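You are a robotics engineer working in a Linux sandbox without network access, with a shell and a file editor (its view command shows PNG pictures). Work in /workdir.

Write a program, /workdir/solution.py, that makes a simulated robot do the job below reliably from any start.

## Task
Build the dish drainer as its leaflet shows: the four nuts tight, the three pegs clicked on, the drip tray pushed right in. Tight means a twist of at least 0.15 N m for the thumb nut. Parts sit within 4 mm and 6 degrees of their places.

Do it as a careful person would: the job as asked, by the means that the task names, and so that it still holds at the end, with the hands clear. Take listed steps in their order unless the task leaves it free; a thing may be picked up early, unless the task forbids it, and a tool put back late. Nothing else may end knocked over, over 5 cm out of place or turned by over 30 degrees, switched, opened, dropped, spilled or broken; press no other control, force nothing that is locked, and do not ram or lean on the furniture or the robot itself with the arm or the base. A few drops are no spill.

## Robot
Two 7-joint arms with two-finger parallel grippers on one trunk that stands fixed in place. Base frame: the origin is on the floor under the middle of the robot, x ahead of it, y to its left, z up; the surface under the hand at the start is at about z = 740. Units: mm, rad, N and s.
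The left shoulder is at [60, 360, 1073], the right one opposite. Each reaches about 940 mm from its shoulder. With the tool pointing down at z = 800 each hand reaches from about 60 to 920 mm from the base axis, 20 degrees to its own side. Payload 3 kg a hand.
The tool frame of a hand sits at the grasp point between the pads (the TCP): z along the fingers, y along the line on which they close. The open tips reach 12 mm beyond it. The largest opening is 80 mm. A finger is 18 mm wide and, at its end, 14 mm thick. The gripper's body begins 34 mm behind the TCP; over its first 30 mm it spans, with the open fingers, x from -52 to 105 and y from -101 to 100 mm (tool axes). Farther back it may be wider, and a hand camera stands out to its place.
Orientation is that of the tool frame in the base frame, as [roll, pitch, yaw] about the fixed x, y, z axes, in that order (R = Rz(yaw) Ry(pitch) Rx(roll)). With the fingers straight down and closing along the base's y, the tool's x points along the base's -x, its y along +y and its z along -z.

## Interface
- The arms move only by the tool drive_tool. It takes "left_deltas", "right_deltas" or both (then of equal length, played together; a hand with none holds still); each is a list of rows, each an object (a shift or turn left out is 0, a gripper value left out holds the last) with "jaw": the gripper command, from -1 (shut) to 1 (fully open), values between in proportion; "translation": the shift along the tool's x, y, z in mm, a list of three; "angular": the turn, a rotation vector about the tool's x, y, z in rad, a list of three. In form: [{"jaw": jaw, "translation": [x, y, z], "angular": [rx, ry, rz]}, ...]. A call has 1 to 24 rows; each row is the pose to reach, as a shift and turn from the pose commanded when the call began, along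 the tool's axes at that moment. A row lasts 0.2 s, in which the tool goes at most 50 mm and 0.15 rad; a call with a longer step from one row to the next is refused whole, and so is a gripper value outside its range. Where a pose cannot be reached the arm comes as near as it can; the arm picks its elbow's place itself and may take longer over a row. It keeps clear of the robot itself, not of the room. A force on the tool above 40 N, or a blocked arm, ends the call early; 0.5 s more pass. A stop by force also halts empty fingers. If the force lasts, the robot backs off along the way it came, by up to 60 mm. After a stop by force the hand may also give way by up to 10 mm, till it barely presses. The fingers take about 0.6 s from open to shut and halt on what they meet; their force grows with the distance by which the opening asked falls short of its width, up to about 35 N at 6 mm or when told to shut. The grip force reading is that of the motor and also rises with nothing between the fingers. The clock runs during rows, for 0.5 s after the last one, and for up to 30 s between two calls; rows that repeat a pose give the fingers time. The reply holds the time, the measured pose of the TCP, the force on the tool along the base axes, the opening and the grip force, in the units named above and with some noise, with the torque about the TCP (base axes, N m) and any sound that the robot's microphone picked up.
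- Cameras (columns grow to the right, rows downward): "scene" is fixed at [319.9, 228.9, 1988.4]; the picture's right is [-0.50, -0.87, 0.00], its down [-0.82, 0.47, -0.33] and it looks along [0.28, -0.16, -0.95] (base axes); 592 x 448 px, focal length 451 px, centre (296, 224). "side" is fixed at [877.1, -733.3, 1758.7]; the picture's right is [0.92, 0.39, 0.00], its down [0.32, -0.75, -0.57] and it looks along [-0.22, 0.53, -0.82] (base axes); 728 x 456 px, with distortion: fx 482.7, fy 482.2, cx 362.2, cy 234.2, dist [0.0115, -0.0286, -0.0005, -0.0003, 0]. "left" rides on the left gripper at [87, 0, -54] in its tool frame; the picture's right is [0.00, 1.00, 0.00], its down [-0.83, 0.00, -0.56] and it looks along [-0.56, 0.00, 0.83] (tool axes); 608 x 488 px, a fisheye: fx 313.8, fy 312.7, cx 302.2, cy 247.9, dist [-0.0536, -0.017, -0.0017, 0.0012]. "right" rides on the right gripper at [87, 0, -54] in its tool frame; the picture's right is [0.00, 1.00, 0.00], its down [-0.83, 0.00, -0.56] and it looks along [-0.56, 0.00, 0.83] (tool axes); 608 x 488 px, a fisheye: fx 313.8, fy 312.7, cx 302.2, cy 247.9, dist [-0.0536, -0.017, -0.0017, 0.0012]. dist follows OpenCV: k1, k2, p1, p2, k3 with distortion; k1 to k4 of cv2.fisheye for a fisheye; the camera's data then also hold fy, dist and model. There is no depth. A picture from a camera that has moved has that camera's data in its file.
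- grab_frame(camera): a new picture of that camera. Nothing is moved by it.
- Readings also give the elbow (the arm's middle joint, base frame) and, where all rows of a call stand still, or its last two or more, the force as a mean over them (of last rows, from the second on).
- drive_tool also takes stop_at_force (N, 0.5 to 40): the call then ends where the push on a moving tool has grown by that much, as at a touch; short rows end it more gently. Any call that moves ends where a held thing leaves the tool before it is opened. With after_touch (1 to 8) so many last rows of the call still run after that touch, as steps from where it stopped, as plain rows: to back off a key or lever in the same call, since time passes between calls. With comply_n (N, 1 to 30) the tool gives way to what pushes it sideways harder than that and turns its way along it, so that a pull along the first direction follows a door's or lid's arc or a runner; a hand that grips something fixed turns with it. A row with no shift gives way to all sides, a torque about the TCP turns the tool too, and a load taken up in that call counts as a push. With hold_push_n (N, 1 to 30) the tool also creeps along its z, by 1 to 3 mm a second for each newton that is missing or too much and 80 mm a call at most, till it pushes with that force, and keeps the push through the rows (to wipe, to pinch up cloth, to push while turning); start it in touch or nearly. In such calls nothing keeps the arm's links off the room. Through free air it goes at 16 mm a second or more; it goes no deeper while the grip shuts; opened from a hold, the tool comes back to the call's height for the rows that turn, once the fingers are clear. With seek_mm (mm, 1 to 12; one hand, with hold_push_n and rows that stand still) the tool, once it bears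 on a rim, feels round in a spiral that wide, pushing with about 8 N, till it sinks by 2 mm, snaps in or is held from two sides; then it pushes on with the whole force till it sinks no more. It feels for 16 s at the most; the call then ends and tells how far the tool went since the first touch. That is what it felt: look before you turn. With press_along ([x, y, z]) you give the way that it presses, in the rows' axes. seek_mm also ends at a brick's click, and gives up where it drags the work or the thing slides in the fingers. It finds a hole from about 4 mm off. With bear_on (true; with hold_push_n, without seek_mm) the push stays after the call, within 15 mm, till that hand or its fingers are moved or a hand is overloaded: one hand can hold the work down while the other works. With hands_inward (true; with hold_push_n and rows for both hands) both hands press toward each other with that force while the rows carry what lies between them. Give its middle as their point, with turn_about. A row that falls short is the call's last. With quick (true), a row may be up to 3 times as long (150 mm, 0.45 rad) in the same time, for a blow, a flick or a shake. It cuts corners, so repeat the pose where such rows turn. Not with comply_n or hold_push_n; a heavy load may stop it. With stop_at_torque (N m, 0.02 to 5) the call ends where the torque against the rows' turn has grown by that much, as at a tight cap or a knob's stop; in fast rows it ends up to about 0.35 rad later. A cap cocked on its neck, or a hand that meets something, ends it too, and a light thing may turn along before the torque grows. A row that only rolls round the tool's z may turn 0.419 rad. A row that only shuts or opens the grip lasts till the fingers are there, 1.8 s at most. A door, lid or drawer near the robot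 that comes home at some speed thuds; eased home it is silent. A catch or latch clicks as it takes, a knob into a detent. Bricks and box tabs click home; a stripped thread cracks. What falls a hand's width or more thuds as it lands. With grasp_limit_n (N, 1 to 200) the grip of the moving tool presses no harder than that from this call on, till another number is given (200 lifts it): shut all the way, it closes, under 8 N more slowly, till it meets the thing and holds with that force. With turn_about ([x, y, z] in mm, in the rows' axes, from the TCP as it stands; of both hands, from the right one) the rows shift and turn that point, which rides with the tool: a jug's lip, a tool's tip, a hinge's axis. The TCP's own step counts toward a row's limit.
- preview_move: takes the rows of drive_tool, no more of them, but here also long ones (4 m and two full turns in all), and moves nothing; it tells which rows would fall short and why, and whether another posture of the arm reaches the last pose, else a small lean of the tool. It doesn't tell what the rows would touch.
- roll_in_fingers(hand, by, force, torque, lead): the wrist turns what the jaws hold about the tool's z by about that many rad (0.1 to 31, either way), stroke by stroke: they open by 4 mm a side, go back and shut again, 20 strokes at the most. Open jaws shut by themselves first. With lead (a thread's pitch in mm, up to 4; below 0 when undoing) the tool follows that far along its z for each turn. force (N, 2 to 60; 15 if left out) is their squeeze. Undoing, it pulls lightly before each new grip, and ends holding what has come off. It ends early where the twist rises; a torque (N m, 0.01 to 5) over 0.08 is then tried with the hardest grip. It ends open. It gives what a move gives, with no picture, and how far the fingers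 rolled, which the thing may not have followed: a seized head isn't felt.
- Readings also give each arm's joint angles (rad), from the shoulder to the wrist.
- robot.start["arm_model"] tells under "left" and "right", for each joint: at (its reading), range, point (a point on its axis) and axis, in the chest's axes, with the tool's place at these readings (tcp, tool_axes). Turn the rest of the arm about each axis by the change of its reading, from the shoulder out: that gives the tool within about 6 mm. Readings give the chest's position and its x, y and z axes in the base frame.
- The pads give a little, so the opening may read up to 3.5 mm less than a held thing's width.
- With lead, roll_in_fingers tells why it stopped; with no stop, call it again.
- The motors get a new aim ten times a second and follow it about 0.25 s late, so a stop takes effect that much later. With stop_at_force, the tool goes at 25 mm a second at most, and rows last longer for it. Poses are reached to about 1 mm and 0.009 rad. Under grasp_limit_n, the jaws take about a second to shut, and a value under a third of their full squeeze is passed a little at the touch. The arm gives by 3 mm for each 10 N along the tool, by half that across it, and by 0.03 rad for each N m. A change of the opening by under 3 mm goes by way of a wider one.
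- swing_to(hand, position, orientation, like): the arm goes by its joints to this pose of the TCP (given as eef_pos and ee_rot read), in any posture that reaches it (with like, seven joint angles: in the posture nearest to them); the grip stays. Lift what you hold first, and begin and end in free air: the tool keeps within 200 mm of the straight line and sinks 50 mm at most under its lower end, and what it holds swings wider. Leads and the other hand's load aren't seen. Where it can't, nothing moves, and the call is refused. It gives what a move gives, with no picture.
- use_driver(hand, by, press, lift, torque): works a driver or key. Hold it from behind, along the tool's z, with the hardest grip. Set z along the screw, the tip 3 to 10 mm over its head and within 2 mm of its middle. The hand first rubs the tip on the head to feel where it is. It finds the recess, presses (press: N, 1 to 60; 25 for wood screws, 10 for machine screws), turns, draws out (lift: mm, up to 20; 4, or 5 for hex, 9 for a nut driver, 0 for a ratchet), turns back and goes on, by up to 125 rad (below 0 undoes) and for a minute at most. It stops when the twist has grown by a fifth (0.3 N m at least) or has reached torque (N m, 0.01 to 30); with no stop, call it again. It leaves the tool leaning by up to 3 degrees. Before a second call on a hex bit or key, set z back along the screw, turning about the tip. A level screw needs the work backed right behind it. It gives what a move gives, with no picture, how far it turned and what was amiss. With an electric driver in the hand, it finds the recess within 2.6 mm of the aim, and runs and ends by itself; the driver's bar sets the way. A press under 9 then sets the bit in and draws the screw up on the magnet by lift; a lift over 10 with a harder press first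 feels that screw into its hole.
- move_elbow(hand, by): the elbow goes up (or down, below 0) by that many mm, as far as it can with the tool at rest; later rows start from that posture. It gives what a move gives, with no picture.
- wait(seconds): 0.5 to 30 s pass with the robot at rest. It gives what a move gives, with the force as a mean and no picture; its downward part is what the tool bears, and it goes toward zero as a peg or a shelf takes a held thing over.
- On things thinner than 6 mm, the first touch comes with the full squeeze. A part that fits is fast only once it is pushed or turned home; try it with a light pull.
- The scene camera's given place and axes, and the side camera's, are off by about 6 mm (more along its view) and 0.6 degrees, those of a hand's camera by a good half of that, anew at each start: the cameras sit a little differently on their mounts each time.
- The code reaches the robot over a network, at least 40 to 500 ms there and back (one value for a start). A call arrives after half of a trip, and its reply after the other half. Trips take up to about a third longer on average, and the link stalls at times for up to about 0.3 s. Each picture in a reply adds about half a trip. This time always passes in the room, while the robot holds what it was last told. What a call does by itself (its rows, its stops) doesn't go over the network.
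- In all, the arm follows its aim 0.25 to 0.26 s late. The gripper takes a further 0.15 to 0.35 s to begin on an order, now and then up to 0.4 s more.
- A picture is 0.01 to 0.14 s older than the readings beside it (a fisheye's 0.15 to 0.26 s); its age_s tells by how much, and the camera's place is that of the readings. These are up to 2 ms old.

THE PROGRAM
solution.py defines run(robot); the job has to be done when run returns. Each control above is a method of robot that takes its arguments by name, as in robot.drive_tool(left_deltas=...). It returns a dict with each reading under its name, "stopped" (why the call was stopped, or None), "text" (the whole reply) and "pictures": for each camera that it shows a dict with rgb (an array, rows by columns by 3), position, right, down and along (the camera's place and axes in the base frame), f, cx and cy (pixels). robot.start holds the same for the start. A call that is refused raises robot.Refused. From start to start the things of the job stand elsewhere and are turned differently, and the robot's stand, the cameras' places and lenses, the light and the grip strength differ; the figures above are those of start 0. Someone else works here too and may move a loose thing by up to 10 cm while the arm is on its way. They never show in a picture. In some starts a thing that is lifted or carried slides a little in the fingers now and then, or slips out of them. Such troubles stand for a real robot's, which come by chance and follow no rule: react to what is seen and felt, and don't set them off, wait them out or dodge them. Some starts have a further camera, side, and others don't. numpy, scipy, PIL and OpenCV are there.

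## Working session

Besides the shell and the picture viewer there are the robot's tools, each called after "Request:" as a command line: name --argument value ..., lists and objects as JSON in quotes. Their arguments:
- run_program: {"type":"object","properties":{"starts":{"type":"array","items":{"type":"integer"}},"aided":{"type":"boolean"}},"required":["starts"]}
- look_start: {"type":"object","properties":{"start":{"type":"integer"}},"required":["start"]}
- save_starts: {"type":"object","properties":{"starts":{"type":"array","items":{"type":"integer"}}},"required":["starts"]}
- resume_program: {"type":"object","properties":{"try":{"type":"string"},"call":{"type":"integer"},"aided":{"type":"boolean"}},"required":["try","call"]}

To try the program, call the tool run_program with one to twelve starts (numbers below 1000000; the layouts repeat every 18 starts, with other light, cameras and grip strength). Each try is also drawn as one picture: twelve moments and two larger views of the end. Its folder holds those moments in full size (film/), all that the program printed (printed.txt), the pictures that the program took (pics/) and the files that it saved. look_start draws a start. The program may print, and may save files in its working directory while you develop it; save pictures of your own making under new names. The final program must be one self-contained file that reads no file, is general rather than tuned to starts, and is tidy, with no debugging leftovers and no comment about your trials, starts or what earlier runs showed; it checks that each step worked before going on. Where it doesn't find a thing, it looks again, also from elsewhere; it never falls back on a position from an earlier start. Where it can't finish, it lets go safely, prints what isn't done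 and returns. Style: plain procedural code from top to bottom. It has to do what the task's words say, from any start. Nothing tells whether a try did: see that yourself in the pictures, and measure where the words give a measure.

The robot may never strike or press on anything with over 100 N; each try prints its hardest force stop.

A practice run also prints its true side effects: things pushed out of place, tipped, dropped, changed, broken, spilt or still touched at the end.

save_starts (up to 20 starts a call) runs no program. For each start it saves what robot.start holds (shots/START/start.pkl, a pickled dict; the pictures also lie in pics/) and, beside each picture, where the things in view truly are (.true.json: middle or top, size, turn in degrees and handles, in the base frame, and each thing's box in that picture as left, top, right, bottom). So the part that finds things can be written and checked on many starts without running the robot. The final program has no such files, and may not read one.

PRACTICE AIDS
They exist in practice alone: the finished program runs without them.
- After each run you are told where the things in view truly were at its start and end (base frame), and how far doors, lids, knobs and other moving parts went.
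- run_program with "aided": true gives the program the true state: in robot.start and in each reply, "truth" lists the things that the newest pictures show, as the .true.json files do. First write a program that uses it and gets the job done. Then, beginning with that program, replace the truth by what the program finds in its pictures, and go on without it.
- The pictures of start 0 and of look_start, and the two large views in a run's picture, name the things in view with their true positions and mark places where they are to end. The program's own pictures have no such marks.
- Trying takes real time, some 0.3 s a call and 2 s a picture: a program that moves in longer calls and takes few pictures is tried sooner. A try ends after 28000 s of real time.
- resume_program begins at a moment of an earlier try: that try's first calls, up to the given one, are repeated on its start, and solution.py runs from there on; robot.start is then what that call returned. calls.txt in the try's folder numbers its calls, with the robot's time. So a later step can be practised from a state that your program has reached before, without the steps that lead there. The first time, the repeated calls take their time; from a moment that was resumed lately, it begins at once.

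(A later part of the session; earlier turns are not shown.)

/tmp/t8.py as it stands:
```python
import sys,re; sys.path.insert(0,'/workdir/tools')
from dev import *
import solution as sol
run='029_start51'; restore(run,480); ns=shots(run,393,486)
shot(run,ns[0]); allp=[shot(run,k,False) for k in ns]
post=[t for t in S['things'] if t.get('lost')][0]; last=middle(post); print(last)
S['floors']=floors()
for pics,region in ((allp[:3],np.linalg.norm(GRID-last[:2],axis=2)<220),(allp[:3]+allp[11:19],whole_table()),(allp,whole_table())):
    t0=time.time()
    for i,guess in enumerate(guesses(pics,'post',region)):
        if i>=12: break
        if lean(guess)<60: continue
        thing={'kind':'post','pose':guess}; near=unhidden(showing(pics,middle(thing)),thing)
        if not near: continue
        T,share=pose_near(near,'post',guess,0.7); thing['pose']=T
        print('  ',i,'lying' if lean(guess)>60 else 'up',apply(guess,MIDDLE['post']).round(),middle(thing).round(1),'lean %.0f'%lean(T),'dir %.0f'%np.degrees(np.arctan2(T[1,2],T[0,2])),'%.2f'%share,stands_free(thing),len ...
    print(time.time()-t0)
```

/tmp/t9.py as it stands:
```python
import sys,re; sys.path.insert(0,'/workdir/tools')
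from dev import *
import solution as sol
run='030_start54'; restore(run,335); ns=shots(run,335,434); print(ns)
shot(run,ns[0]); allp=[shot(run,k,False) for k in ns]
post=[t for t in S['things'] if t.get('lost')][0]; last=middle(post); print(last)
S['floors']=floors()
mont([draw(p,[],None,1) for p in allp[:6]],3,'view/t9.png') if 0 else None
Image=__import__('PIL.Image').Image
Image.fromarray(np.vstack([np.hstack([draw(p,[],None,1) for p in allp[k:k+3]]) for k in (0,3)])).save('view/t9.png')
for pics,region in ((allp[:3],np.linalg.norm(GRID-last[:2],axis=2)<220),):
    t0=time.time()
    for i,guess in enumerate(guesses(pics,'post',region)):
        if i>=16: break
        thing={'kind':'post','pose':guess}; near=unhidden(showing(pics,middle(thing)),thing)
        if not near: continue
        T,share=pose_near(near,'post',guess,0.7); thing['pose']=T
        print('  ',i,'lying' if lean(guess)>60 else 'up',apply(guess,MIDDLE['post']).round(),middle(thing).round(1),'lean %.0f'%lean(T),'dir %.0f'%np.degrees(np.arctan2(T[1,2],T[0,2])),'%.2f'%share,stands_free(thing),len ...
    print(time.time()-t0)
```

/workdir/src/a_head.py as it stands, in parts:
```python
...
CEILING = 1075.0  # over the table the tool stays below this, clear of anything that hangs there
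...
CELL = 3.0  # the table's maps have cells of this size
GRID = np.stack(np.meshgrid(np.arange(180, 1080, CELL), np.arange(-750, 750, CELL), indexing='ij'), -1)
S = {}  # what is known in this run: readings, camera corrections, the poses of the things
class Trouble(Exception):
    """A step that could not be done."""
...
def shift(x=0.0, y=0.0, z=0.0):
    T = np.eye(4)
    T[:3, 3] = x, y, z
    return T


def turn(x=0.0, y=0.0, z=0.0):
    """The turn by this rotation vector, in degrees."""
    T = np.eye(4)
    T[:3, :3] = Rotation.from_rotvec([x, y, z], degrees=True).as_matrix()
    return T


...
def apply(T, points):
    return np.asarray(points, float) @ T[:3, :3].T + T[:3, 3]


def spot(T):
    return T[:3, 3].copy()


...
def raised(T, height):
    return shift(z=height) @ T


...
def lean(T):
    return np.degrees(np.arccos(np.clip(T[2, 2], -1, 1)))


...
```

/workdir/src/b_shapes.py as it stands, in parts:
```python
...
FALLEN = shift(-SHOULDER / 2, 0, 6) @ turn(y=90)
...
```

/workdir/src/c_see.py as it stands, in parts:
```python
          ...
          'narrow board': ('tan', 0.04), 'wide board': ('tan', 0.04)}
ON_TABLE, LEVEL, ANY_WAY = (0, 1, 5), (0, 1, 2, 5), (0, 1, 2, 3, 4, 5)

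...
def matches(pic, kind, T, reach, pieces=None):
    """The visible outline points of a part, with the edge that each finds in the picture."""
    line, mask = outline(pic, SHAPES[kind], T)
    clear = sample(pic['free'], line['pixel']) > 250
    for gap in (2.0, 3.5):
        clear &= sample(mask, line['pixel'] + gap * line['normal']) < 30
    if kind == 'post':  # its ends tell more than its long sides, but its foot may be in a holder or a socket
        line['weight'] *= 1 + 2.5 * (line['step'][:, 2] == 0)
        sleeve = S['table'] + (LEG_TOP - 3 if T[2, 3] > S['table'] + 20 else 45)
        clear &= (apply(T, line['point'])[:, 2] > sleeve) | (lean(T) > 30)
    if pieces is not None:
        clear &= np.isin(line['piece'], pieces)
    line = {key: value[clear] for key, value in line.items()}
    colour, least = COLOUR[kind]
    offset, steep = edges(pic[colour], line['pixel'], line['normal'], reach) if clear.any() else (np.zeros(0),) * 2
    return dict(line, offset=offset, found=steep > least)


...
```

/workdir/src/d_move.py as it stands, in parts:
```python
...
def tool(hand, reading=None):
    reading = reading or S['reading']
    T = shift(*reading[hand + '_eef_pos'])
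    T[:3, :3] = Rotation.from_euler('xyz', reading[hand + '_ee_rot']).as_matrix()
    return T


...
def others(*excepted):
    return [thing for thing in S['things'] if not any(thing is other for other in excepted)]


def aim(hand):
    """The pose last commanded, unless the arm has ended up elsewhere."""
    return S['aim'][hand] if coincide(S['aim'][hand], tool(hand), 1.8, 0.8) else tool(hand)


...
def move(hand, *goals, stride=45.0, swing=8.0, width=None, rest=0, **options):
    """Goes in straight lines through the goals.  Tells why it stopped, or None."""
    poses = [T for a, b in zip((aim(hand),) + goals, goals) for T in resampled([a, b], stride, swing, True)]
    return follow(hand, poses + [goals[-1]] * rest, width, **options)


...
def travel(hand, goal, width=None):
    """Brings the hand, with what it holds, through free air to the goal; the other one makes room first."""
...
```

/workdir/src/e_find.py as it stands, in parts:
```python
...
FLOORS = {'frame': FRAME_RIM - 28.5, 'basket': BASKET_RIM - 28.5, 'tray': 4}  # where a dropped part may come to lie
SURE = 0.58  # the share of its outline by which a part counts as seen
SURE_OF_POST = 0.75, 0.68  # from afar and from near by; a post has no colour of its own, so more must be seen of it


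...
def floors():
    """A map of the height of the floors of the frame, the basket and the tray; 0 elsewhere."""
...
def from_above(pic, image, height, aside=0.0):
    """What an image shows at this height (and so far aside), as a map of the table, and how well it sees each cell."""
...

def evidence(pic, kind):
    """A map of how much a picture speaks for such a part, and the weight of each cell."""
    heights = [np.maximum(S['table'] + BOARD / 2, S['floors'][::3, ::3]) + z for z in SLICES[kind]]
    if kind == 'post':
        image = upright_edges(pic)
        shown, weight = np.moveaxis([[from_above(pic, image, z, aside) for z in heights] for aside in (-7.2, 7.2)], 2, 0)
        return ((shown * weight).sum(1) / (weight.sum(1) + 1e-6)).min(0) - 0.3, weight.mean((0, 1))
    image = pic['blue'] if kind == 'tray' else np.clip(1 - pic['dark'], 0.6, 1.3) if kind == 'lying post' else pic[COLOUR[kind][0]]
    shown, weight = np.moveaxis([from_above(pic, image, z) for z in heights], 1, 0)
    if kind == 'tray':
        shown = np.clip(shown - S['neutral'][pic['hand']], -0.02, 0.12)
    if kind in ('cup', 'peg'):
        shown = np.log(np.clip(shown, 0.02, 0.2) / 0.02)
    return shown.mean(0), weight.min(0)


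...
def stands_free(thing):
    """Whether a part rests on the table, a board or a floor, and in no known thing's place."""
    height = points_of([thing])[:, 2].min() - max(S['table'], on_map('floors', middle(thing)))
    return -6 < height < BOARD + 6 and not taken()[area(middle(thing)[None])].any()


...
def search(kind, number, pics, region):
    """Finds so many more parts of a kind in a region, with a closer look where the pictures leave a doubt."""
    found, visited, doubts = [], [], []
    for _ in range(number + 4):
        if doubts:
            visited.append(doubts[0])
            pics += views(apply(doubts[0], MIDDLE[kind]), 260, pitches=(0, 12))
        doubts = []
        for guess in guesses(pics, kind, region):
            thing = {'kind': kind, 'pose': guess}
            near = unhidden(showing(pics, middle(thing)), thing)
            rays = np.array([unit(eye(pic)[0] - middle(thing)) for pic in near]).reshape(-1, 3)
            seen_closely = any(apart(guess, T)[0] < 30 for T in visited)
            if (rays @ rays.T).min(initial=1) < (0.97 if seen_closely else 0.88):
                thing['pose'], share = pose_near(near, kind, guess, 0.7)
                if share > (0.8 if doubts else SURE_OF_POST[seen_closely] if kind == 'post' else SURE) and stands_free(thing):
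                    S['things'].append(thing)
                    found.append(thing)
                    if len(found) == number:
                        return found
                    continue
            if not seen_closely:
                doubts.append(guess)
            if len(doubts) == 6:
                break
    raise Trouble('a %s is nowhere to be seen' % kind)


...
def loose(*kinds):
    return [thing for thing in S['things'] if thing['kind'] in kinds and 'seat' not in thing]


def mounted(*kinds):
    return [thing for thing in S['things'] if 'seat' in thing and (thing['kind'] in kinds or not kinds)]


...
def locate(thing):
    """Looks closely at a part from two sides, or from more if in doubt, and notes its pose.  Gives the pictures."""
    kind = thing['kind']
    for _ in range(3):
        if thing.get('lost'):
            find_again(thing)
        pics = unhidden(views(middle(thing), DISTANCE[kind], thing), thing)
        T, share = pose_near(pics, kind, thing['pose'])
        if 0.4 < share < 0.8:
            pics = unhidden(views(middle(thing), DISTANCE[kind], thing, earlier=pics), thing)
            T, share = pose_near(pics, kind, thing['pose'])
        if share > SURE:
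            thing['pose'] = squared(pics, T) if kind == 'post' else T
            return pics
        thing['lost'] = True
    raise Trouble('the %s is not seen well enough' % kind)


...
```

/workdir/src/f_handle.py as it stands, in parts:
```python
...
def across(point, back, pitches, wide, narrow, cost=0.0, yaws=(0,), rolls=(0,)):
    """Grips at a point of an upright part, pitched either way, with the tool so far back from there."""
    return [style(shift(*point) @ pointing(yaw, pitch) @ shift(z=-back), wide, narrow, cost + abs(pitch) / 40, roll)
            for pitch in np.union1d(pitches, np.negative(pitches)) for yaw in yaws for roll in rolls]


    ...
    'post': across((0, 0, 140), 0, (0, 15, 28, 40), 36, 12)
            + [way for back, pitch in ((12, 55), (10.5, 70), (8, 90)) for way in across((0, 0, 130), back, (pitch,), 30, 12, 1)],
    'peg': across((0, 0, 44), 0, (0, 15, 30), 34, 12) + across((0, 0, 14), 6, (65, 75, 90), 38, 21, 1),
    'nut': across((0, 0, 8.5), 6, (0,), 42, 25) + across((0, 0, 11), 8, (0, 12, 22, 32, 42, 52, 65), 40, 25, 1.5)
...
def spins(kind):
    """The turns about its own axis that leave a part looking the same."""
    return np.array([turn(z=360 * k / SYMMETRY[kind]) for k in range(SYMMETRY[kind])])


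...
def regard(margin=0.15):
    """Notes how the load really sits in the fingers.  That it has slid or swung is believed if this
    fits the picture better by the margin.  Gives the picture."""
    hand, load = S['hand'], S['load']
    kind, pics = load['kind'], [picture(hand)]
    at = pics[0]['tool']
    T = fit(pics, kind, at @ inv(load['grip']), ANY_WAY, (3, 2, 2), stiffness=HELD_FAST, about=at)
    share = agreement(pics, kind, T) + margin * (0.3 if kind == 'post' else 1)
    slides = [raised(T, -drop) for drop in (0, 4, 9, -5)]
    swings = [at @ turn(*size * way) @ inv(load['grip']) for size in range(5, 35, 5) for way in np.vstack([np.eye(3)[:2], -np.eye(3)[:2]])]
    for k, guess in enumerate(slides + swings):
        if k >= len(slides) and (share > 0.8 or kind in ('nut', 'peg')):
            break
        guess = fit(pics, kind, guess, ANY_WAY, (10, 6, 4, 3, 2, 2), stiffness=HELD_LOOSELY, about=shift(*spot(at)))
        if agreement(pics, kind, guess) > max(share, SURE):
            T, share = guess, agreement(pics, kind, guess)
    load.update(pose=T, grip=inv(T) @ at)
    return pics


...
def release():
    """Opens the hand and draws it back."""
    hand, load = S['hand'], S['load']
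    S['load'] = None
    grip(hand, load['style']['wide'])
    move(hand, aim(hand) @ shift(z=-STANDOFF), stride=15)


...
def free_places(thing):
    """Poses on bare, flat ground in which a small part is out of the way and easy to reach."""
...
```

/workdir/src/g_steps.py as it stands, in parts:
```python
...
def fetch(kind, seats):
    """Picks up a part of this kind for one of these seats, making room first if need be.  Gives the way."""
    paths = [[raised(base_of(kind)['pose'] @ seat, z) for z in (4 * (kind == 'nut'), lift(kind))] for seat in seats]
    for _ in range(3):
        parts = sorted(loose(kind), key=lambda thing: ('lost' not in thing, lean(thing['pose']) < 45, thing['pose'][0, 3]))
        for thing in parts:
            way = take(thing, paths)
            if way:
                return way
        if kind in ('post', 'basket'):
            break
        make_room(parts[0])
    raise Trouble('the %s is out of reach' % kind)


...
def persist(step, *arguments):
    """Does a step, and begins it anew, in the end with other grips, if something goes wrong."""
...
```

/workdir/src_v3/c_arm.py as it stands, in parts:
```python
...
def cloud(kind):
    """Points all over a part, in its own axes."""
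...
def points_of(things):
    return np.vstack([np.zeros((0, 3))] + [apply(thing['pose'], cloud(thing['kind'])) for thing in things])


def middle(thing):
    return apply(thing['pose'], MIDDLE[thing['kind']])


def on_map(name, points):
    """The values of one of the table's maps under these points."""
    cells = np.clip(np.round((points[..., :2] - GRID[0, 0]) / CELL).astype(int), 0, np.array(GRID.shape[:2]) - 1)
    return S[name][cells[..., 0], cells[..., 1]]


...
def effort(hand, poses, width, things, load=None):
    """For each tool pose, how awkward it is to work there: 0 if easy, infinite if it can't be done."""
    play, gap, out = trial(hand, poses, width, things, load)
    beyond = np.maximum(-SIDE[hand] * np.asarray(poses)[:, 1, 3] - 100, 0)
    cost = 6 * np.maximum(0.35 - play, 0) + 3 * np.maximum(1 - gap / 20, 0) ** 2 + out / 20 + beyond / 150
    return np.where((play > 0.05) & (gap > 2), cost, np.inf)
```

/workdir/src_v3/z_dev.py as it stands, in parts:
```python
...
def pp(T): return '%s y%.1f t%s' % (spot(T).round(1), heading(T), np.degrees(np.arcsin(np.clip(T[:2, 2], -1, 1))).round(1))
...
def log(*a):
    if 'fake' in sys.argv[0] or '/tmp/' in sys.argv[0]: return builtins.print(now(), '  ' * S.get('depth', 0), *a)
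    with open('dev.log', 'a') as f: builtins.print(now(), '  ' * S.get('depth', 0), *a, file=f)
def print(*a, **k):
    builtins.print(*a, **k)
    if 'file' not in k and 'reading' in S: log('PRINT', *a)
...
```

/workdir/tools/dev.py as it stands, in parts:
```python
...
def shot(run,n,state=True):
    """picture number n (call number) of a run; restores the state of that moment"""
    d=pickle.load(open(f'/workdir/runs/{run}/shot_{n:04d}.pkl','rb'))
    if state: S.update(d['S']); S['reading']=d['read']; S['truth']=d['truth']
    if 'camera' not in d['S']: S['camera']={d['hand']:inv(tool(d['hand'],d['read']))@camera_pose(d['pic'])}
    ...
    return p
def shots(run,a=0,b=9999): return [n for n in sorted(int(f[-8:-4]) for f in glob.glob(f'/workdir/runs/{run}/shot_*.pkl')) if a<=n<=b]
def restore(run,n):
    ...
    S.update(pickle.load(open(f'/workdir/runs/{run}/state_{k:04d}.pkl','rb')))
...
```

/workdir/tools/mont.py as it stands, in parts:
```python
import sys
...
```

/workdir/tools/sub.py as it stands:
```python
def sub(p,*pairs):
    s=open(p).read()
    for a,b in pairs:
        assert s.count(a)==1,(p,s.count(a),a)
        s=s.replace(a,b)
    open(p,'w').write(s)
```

View /workdir/view/t9.png

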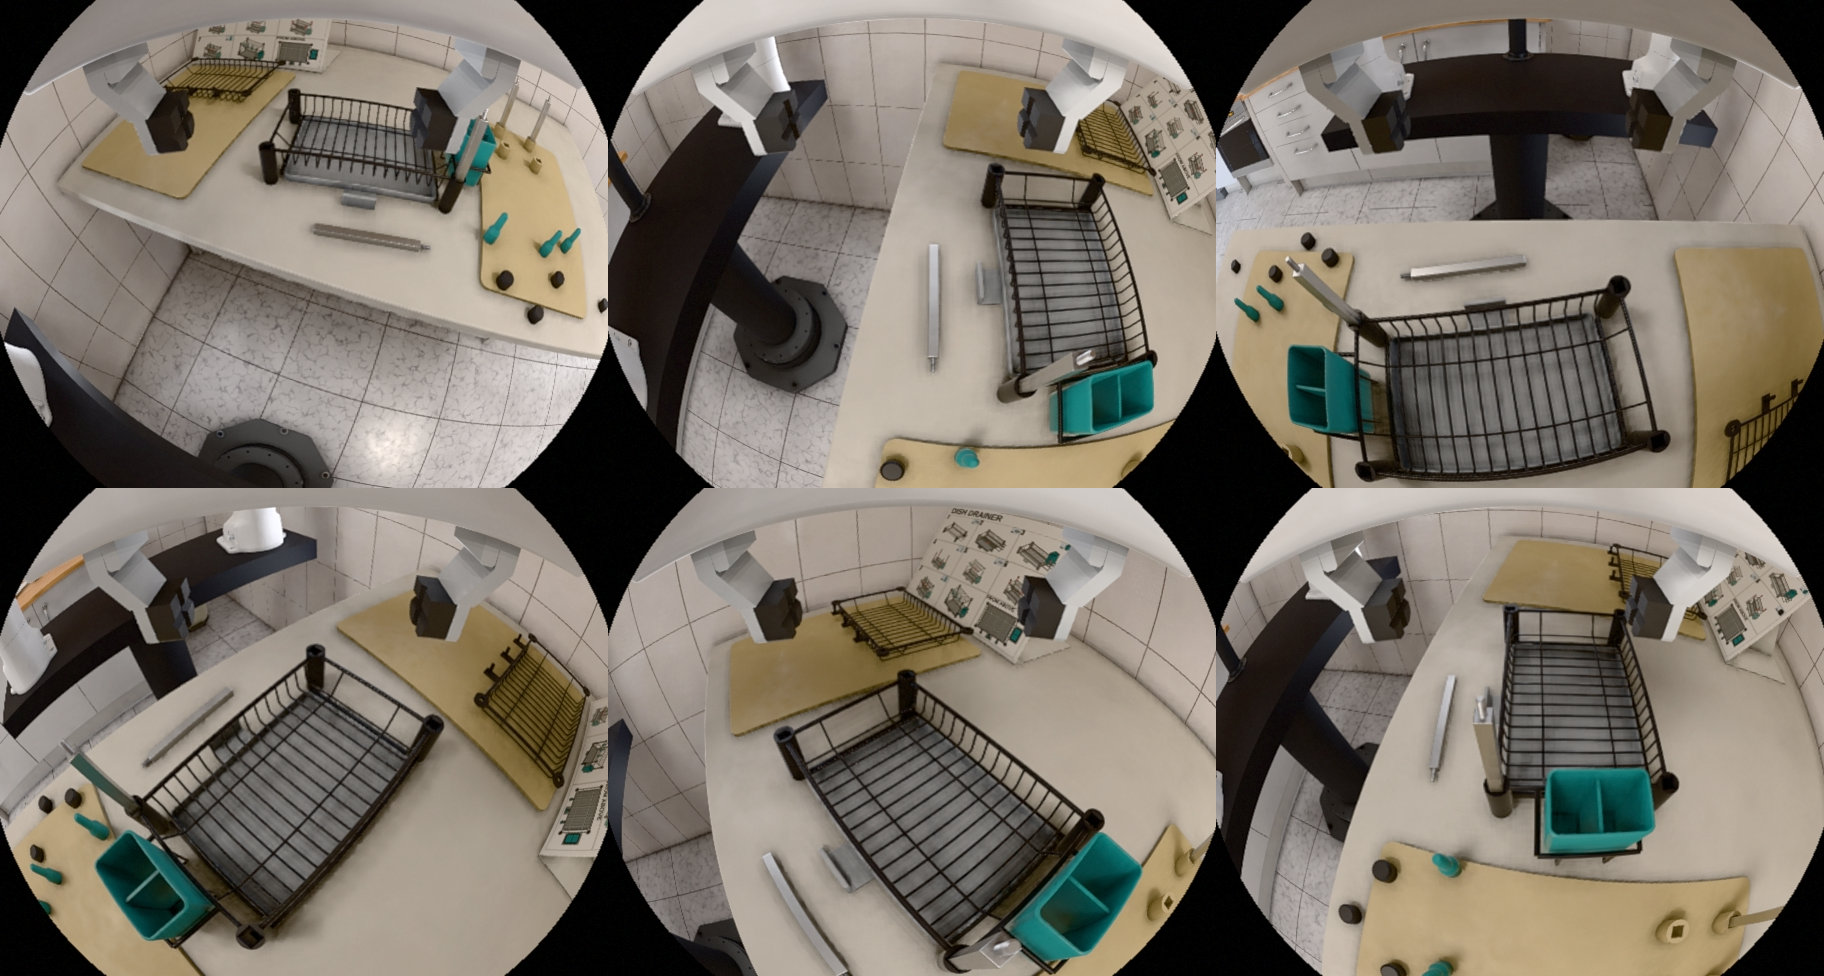

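```bash
cd /workdir; cat > /tmp/e1.py <<'E'
import sys; sys.path.insert(0,'/workdir/tools')
from sub import sub
sub('src/e_find.py',
("""def evidence(pic, kind):
""","""def standing_out(pic):
    \"\"\"An image of how much each spot differs in colour from what is round it.\"\"\"
    around = cv2.medianBlur(pic['rgb'], 41).astype(np.float32)
    return np.minimum(np.linalg.norm(pic['rgb'] - around, axis=2) / (0.15 * around.max(2) + 5), 1)


def evidence(pic, kind):
"""),
("np.clip(1 - pic['dark'], 0.6, 1.3) if kind == 'lying post'","standing_out(pic) if kind == 'lying post'"))
E
python3 /tmp/e1.py; ./mk.sh /tmp/m0.py; export OMP_NUM_THREADS=1; (python3 /tmp/t9.py > /tmp/o9 2>&1 &  python3 /tmp/t8.py > /tmp/o8 2>&1; wait); cat /tmp/o9 /tmp/o8
```

```text
[339, 342, 344, 346, 349, 351, 356, 359, 361, 364, 368, 373, 376, 379, 381, 387, 389, 392, 394, 403, 407, 416, 419, 421, 423, 432, 434]
[494.77  11.89 817.98]
   0 up [696.   9. 861.] [699.1   4.1 794.6] lean 89 dir -179 0.47 True 3
   1 lying [596. 210. 746.] [591.1 215.2 746. ] lean 90 dir 178 0.78 True 1
   2 up [ 651. -132.  861.] [ 647.8 -141.   862.2] lean 3 dir 96 0.59 True 2
   3 lying [529. 214. 746.] [532.9 217.9 745.1] lean 90 dir -2 0.44 True 2
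   4 up [ 537. -123.  824.] [ 540.4 -117.6  749.2] lean 86 dir -82 0.39 True 3
   5 lying [523. -70. 746.] [533.1 -67.  745.5] lean 90 dir 99 0.86 True 3
   6 up [669.  -9. 861.] [668.  -10.1 865.5] lean 2 dir -137 0.55 True 3
   7 lying [332. 150. 746.] [330.1 154.8 743.9] lean 90 dir 1 0.57 True 1
   8 up [630.  81. 861.] [631.5  80.9 853.5] lean 2 dir 174 0.41 False 3
   9 lying [392.  51. 746.] [368.5  55.3 746.2] lean 91 dir 179 0.42 True 3
   10 up [ 537. -153.  824.] [ 539.5 -153.7  846.7] lean 2 dir 178 0.34 False 3
   11 lying [494. 211. 746.] [495.6 226.8 747. ] lean 90 dir 1 0.28 True 2
   12 up [534. -96. 824.] [536.1 -84.3 748.8] lean 86 dir -81 0.57 True 3
   13 lying [392. 150. 746.] [388.9 152.4 746.6] lean 90 dir 180 0.33 True 2
   14 up [687. -93. 861.] [698.9 -88.6 780.4] lean 100 dir 6 0.59 False 2
   15 lying [ 537. -118.  746.] [ 542.5 -128.7  746.1] lean 91 dir 99 0.49 True 3
18.384099006652832
[487.09 184.14 853.6 ]
   1 lying [372. 377. 754.] [371.1 370.  754.1] lean 90 dir 89 0.77 True 1
   3 lying [482. 255. 746.] [479.6 255.5 744.2] lean 90 dir -1 0.67 True 3
   5 lying [547. 256. 746.] [567.2 264.7 745.6] lean 90 dir -2 0.47 True 3
   7 lying [364. 320. 746.] [355.  324.4 756.1] lean 90 dir 90 0.46 True 2
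   9 lying [358. 269. 746.] [355.1 271.8 756.3] lean 90 dir 90 0.45 True 2
   11 lying [432. 258. 746.] [433.8 256.5 744.3] lean 90 dir -1 0.59 True 3
6.807838439941406
   1 lying [ 536. -438.  754.] [ 542.8 -427.2  748.5] lean 89 dir -2 0.42 True 4
   3 lying [ 596. -441.  754.] [ 575.2 -428.3  748.4] lean 88 dir 178 0.43 True 4
   5 lying [ 486. -438.  754.] [ 487.6 -437.6  753.3] lean 90 dir -2 0.55 True 3
   7 lying [516. 612. 754.] [501.7 606.  752.2] lean 90 dir 179 0.35 True 1
   9 lying [ 648. -441.  754.] [ 626.5 -432.2  746.1] lean 89 dir 176 0.32 True 3
   11 lying [ 434. -435.  754.] [ 435.9 -435.8  753.9] lean 90 dir -2 0.58 True 3
10.632453441619873
   1 lying [518. 612. 754.] [527.5 623.7 753.5] lean 91 dir -1 0.52 True 4
   3 lying [570. 609. 754.] [577.9 623.  752.7] lean 90 dir -1 0.58 True 3
   5 lying [ 596. -441.  754.] [ 594.7 -440.5  758.7] lean 93 dir -2 0.58 True 5
   7 lying [ 542. -438.  754.] [ 548.1 -428.6  748.5] lean 91 dir -2 0.36 True 5
   9 lying [369. 398. 746.] [362.6 385.9 744.1] lean 93 dir -91 0.66 True 5
   11 lying [468. 612. 754.] [472.2 624.5 753.5] lean 90 dir -1 0.55 True 5
19.044565200805664
```

```bash
cd /workdir; grep -n "TEST\|FIND\|found post" runs/029_start51/dev.log | cut -c1-160; cat > /tmp/t10.py <<'E'
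import sys,re; sys.path.insert(0,'/workdir/tools')
from dev import *
from PIL import Image
rows=[]
for run,st,a,b in (('029_start51',480,393,486),('030_start54',335,335,434)):
    restore(run,st); ns=shots(run,a,b); shot(run,ns[0]); pics=[shot(run,k,False) for k in ns[:3]]
    S['floors']=floors()
    post=[t for t in S['things'] if t.get('lost')][0]; c=np.round((middle(post)[:2]-GRID[0,0])/CELL).astype(int)
    row=[]
    for p in pics:
        im,w=from_above(p,p['rgb'],S['table']+10); row.append(im*(w>0)[...,None])
    for cue in (standing_out,lambda p:np.clip(1-p['dark'],0.6,1.3)-.3):
        sh,w=np.moveaxis([from_above(p,cue(p),S['table']+11) for p in pics],1,0)
        row.append(np.repeat(((sh*w).sum(0)/(w.sum(0)+.01)*255)[...,None],3,2))
    rows.append(np.hstack([cv2.resize(np.uint8(r[max(c[0]-80,0):max(c[0]-80,0)+160,c[1]-80:c[1]+80][::-1,::-1]),None,fx=2,fy=2) for r in row]))
Image.fromarray(np.vstack(rows)).save('view/t9.png')
E
python3 /tmp/t10.py
```

```text
12: 413.5 #161  found post ['[ 819.5 -335.3  748.2] y-0.7 t[0.2 0.3]', '[ 820.  -245.5  748.2] y0.0 t[-0.1  0.4]', '[ 739.6 -245.6  748.1] y-0.4 t[0.1 0.3]', '[
71: 932.9 #392  FIND AGAIN post
74:1215.0 #487  FIND AGAIN post
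77:1486.4 #572  FIND AGAIN post
78:1636.6 #632  found post ['[ 670.1 -237.   748.9] y-3.9 t[ 6.8 -0.2]']
85:1703.5 #659  FIND AGAIN post
88:1703.5 #659  FIND AGAIN post
```

View /workdir/view/t9.png

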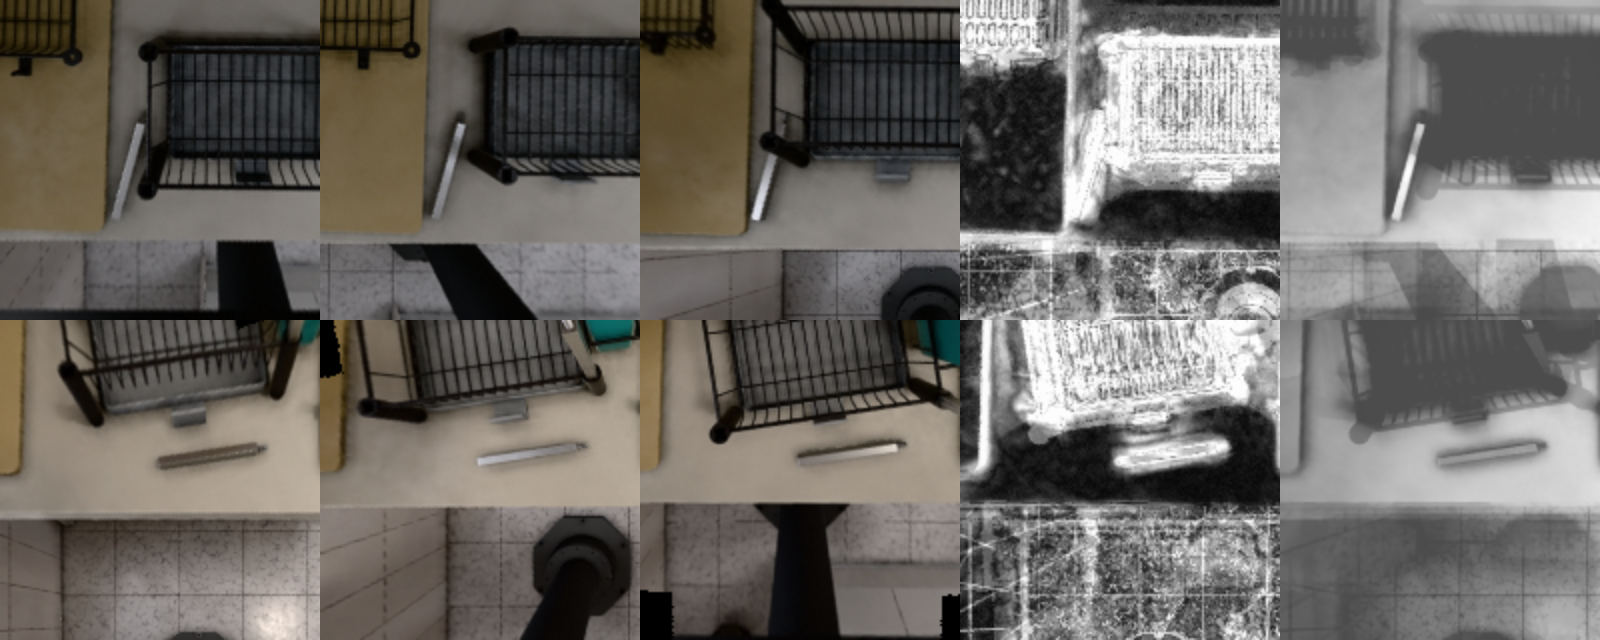

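```bash
cd /workdir; cat > /tmp/e1.py <<'E'
import sys,re; sys.path.insert(0,'/workdir/tools')
s=open('src/e_find.py').read()
a=s.index('def standing_out'); b=s.index('def evidence')
s=s[:a]+'''def streaks(pic):
    """An image of the narrow things that are lighter than what is on both sides of them."""
    light = cv2.morphologyEx(-pic['dark'], cv2.MORPH_OPEN, np.ones((4, 4), np.uint8))
    return np.minimum(cv2.morphologyEx(light, cv2.MORPH_TOPHAT, np.ones((17, 17), np.uint8)) / 0.15, 1)


'''+s[b:].replace('standing_out','streaks')
open('src/e_find.py','w').write(s)
E
python3 /tmp/e1.py; ./mk.sh /tmp/m0.py; export OMP_NUM_THREADS=1; (python3 /tmp/t9.py > /tmp/o9 2>&1 &  python3 /tmp/t8.py > /tmp/o8 2>&1; wait); grep -v " up " /tmp/o9; cat /tmp/o8
```

```text
[339, 342, 344, 346, 349, 351, 356, 359, 361, 364, 368, 373, 376, 379, 381, 387, 389, 392, 394, 403, 407, 416, 419, 421, 423, 432, 434]
[494.77  11.89 817.98]
   1 lying [530. -55. 746.] [533.4 -69.1 745.5] lean 90 dir -81 0.93 True 3
   3 lying [ 539. -106.  746.] [535.2 -80.9 745.6] lean 91 dir 99 0.75 True 3
   5 lying [ 423. -160.  746.] [ 422.2 -161.1  754.8] lean 89 dir 90 0.55 True 3
   7 lying [521.  -4. 746.] [525.7 -18.2 745.6] lean 90 dir -81 0.57 True 3
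   9 lying [423. -97. 746.] [ 423.7 -121.6  755.2] lean 89 dir -91 0.59 True 3
   11 lying [695.  88. 784.] [683.7  82.7 746.3] lean 90 dir 9 0.37 False 2
   13 lying [ 535. -169.  746.] [ 532.6 -176.8  745.7] lean 91 dir 81 0.28 True 3
   15 lying [420.  -1. 746.] [426.5  -6.5 747.5] lean 92 dir 88 0.47 True 3
22.730005264282227
[487.09 184.14 853.6 ]
   1 lying [460. 230. 746.] [475.3 227.2 744.8] lean 89 dir -15 0.89 True 3
   3 lying [412. 245. 746.] [428.3 240.8 744.9] lean 91 dir -17 0.65 True 3
   5 lying [698. 267. 754.] [691.7 266.4 746.8] lean 90 dir -2 0.58 True 2
   7 lying [339.  41. 746.] [342.5  32.9 744.6] lean 92 dir 90 0.62 True 2
   9 lying [508. 216. 746.] [515.7 215.9 745.5] lean 91 dir 164 0.72 True 3
   11 lying [648. 267. 754.] [640.7 262.4 744.7] lean 90 dir -2 0.45 True 2
7.293376207351685
   1 lying [457. 233. 746.] [475.6 226.4 752.9] lean 90 dir -15 0.59 True 5
   3 lying [716. 267. 754.] [722.7 265.5 746.2] lean 90 dir -2 0.60 True 5
   5 lying [409. 249. 746.] [412.4 249.  747.4] lean 87 dir 160 0.51 True 5
   7 lying [751. 265. 754.] [758.1 264.6 746.2] lean 90 dir -2 0.62 True 5
   9 lying [921. 263. 746.] [931.9 262.1 747.3] lean 90 dir 87 0.75 True 3
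   11 lying [505. 219. 746.] [529.7 212.  746. ] lean 90 dir -16 0.65 True 5
11.632629156112671
   1 lying [460. 230. 746.] [474.6 226.7 750.8] lean 87 dir -15 0.73 True 5
   3 lying [412. 245. 746.] [410.  244.6 746.1] lean 90 dir 165 0.56 True 5
   5 lying [927. 359. 746.] [933.4 338.  746.6] lean 90 dir -92 0.71 True 5
   7 lying [366. 431. 746.] [362.9 415.9 743.8] lean 92 dir -91 0.56 True 5
   9 lying [921. 263. 746.] [930.2 263.9 746.4] lean 90 dir 87 0.75 True 5
   11 lying [363. 380. 746.] [364.1 364.1 745.2] lean 94 dir -94 0.64 True 5
19.153190851211548
```

```bash
cd /workdir; cat > /tmp/e1.py <<'E'
import sys; sys.path.insert(0,'/workdir/tools')
from sub import sub
sub('src/c_see.py',
("""    if kind == 'post':  # its ends tell more than its long sides, but its foot may be in a holder or a socket
        line['weight'] *= 1 + 2.5 * (line['step'][:, 2] == 0)
""","""    if kind in LENGTHWISE:  # its ends tell more than its long sides
        line['weight'] *= 1 + 2.5 * (np.abs(line['step'][:, LENGTHWISE[kind]]) < 1e-6)
    if kind == 'post':  # its foot may be in a holder or a socket
"""),
("ON_TABLE, LEVEL, ANY_WAY =","LENGTHWISE = {'post': 2, 'lying post': 0}  # the long axes\nON_TABLE, LEVEL, ANY_WAY ="))
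E
python3 /tmp/e1.py; ./mk.sh /tmp/m0.py; export OMP_NUM_THREADS=1; (python3 /tmp/t9.py > /tmp/o9 2>&1 &  python3 /tmp/t8.py > /tmp/o8 2>&1; wait); grep -v " up " /tmp/o9; cat /tmp/o8
```

```text
[339, 342, 344, 346, 349, 351, 356, 359, 361, 364, 368, 373, 376, 379, 381, 387, 389, 392, 394, 403, 407, 416, 419, 421, 423, 432, 434]
[494.77  11.89 817.98]
   1 lying [530. -55. 746.] [533.4 -69.1 745.5] lean 90 dir -81 0.90 True 3
   3 lying [ 539. -106.  746.] [537.2 -94.1 745.7] lean 91 dir 99 0.60 True 3
   5 lying [ 423. -160.  746.] [ 422.7 -178.6  754.2] lean 90 dir -90 0.53 True 3
   7 lying [521.  -4. 746.] [525.5 -17.  745.6] lean 90 dir -81 0.48 True 3
   9 lying [423. -97. 746.] [ 424.  -112.3  754. ] lean 88 dir -91 0.59 True 3
   11 lying [695.  88. 784.] [690.8  82.2 754.3] lean 90 dir 9 0.67 False 2
   13 lying [ 535. -169.  746.] [ 532.2 -176.7  746. ] lean 92 dir 80 0.35 True 3
   15 lying [420.  -1. 746.] [426.4  -6.4 747.6] lean 92 dir 88 0.49 True 3
20.113964796066284
[487.09 184.14 853.6 ]
   1 lying [460. 230. 746.] [475.8 227.2 744.7] lean 89 dir -15 0.89 True 3
   3 lying [412. 245. 746.] [429.4 240.2 744.7] lean 91 dir -16 0.63 True 3
   5 lying [698. 267. 754.] [691.  266.5 746.8] lean 90 dir -2 0.49 True 2
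   7 lying [339.  41. 746.] [342.4  15.8 745.2] lean 88 dir -90 0.56 True 2
   9 lying [508. 216. 746.] [531.6 211.4 745.4] lean 89 dir -16 0.67 True 3
   11 lying [648. 267. 754.] [641.7 262.5 745. ] lean 90 dir -2 0.41 True 2
5.70951247215271
   1 lying [457. 233. 746.] [475.7 226.4 753.3] lean 90 dir -15 0.65 True 5
   3 lying [716. 267. 754.] [725.2 265.5 746.2] lean 90 dir -2 0.52 True 5
   5 lying [409. 249. 746.] [412.4 247.8 746.5] lean 88 dir 161 0.50 True 5
   7 lying [751. 265. 754.] [741.7 265.1 746.3] lean 90 dir 178 0.56 True 5
   9 lying [921. 263. 746.] [931.4 264.1 747.9] lean 90 dir 87 0.71 True 3
   11 lying [505. 219. 746.] [515.9 216.  746. ] lean 91 dir 164 0.61 True 5
10.126615285873413
   1 lying [460. 230. 746.] [474.9 226.6 747.3] lean 90 dir -15 0.83 True 5
   3 lying [412. 245. 746.] [427.3 239.8 745.7] lean 90 dir -15 0.53 True 5
   5 lying [927. 359. 746.] [933.9 355.2 746.8] lean 89 dir 88 0.66 True 5
   7 lying [366. 431. 746.] [363.9 433.5 745.9] lean 87 dir 88 0.47 True 5
   9 lying [921. 263. 746.] [930.4 263.8 746.1] lean 90 dir 87 0.72 True 5
   11 lying [363. 380. 746.] [368.  363.7 753.5] lean 91 dir -92 0.56 True 5
15.160168886184692
```

```bash
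cd /workdir; cat > /tmp/e1.py <<'E'
import sys; sys.path.insert(0,'/workdir/tools')
from sub import sub
sub('src/e_find.py',
("""                if share > (0.8 if doubts else SURE_OF_POST[seen_closely] if kind == 'post' else SURE) and stands_free(thing):
""","""                least = SURE if kind != 'post' else SURE_OF_POST[seen_closely] if lean(thing['pose']) < 45 else VERY_SURE
                if share > (VERY_SURE if doubts else least) and stands_free(thing):
"""),
("SURE = 0.58  # the share of its outline by which a part counts as seen\n","SURE = 0.58  # the share of its outline by which a part counts as seen\nVERY_SURE = 0.8  # the share that leaves no doubt\n"),
("if 0.4 < share < 0.8:","if 0.4 < share < VERY_SURE:"))
sub('src/f_handle.py',
("""            + [way for back, pitch in ((12, 55), (10.5, 70), (8, 90)) for way in across((0, 0, 130), back, (pitch,), 30, 12, 1)],
""","""            + [way for z, back, pitch in ((130, 12, 55), (130, 10.5, 70), (130, 8, 90), (95, 10.5, 70), (95, 8, 90), (60, 8, 90))
               for way in across((0, 0, z), back, (pitch,), 30, 12, 1 + (130 - z) / 50)],
"""),
("(share > 0.8 or kind","(share > VERY_SURE or kind"))
sub('src/g_steps.py',
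("        if kind in ('post', 'basket'):\n            break\n","        if kind in ('post', 'basket') and lean(parts[0]['pose']) < 45:\n            break\n"))
E
python3 /tmp/e1.py
cat > tools/hook_drop.py <<'E'


_fetch = fetch
def fetch(kind, seats):
    way = _fetch(kind, seats)
    if 'drops' not in S:
        c = [t['centre'] for t in S['robot'].start['truth'] if 'frame' in t['name']][0]
        S['drops'] = int(c[0]) % 4
    if kind == 'post' and len(mounted(kind)) == S['drops']:
        S['drops'] = -1
        load, hand = S['load'], S['hand']
        pose = load['pose']; load['pose'] = shift(0, 0, 746) @ FALLEN
        places = free_places(load); load['pose'] = pose
        goals = np.array([shift(*spot(P)[:2], P[2, 3] - 2) @ turn(*22 * np.cross([0, 0, 1], P[:3, 2])) @ s for P in places for s in spins(kind)])
        cost = effort(hand, raised(goals, 5) @ load['grip'], load['style']['wide'], others(load))
        cost += np.random.default_rng(int(S['reading']['time_s'])).random(len(cost))
        goal = goals[cost.argmin()]
        travel(hand, raised(goal, 60) @ load['grip'])
        move(hand, raised(goal, -6) @ load['grip'], stride=4, rest=2, stop_at_force=2)
        log('TEST DROP', kind, pp(goal), pp(load['pose']))
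        release()
        move(hand, raised(aim(hand), min(60, CEILING - tool(hand)[2, 3])))
        load.update(pose=shift(-30, 30, 0) @ load['pose'], lost=True)
        raise Trouble('TEST the %s slipped' % kind)
    return way
E
cat > /tmp/hk.py <<'E'

def build():
    persist(survey)
    persist(place_frame)
    persist(fit_tray)
    persist(mount, 'cup')
    while loose('post'):
        persist(mount, 'post')
    persist(mount, 'basket')
    persist(park)
E
cat tools/hook_drop.py /tmp/hk.py > /tmp/hk2.py; cat mk.sh; ./mk.sh /tmp/hk2.py; python3 -c "import solution"; cat > /tmp/t11.py <<'E'
import sys,re; sys.path.insert(0,'/workdir/tools')
from dev import *
for run in ('030_start51','030_start41','030_start44','030_start54','030_start55','030_start56'):
    n=[int(l.split('#')[1].split()[0]) for l in open(f'runs/{run}/dev.log') if '== mount post' in l][0]
    restore(run,n); load=loose('post')[0]; load['pose']=shift(0,0,746)@FALLEN
    print(run,[middle(dict(load,pose=P)).round() for P in free_places(load)[::8]])
E
python3 /tmp/t11.py
```

```text
#!/bin/bash
cat src/[a-y]_*.py src/z_dev.py ${1:-/tmp/m.py} > solution.py; python3 -c "import solution"
030_start51 [array([474., 381., 755.])]
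030_start41 [array([393., 282., 755.])]
030_start44 [array([510., 324., 755.])]
030_start54 [array([594., 309., 754.])]
030_start55 [array([441., 333., 754.])]
030_start56 [array([600., 297., 754.])]
```

```bash
cd /workdir; cat > /tmp/e1.py <<'E'
import sys; sys.path.insert(0,'/workdir/tools')
from sub import sub
sub('tools/hook_drop.py',
("        goals = np.array([shift(*spot(P)","""        front = [S['frame']['pose'] @ shift(x, y) @ turn(z=a) @ FALLEN for x in (-40, 0, 40) for y in (-190, -215, -240) for a in range(0, 360, 30)]
        front = [P for P in front if (lambda q: on_map('off_table', q).max() < -5 and on_map('off_boards', q).min() > 15 and cdist(q, points_of(others(load))).min() > 40)(apply(P, cloud('post')))]
        places = front or places
        goals = np.array([shift(*spot(P)"""))
E
python3 /tmp/e1.py; cat tools/hook_drop.py /tmp/hk.py > /tmp/hk2.py; ./mk.sh /tmp/hk2.py
```

```text
(no output)
```

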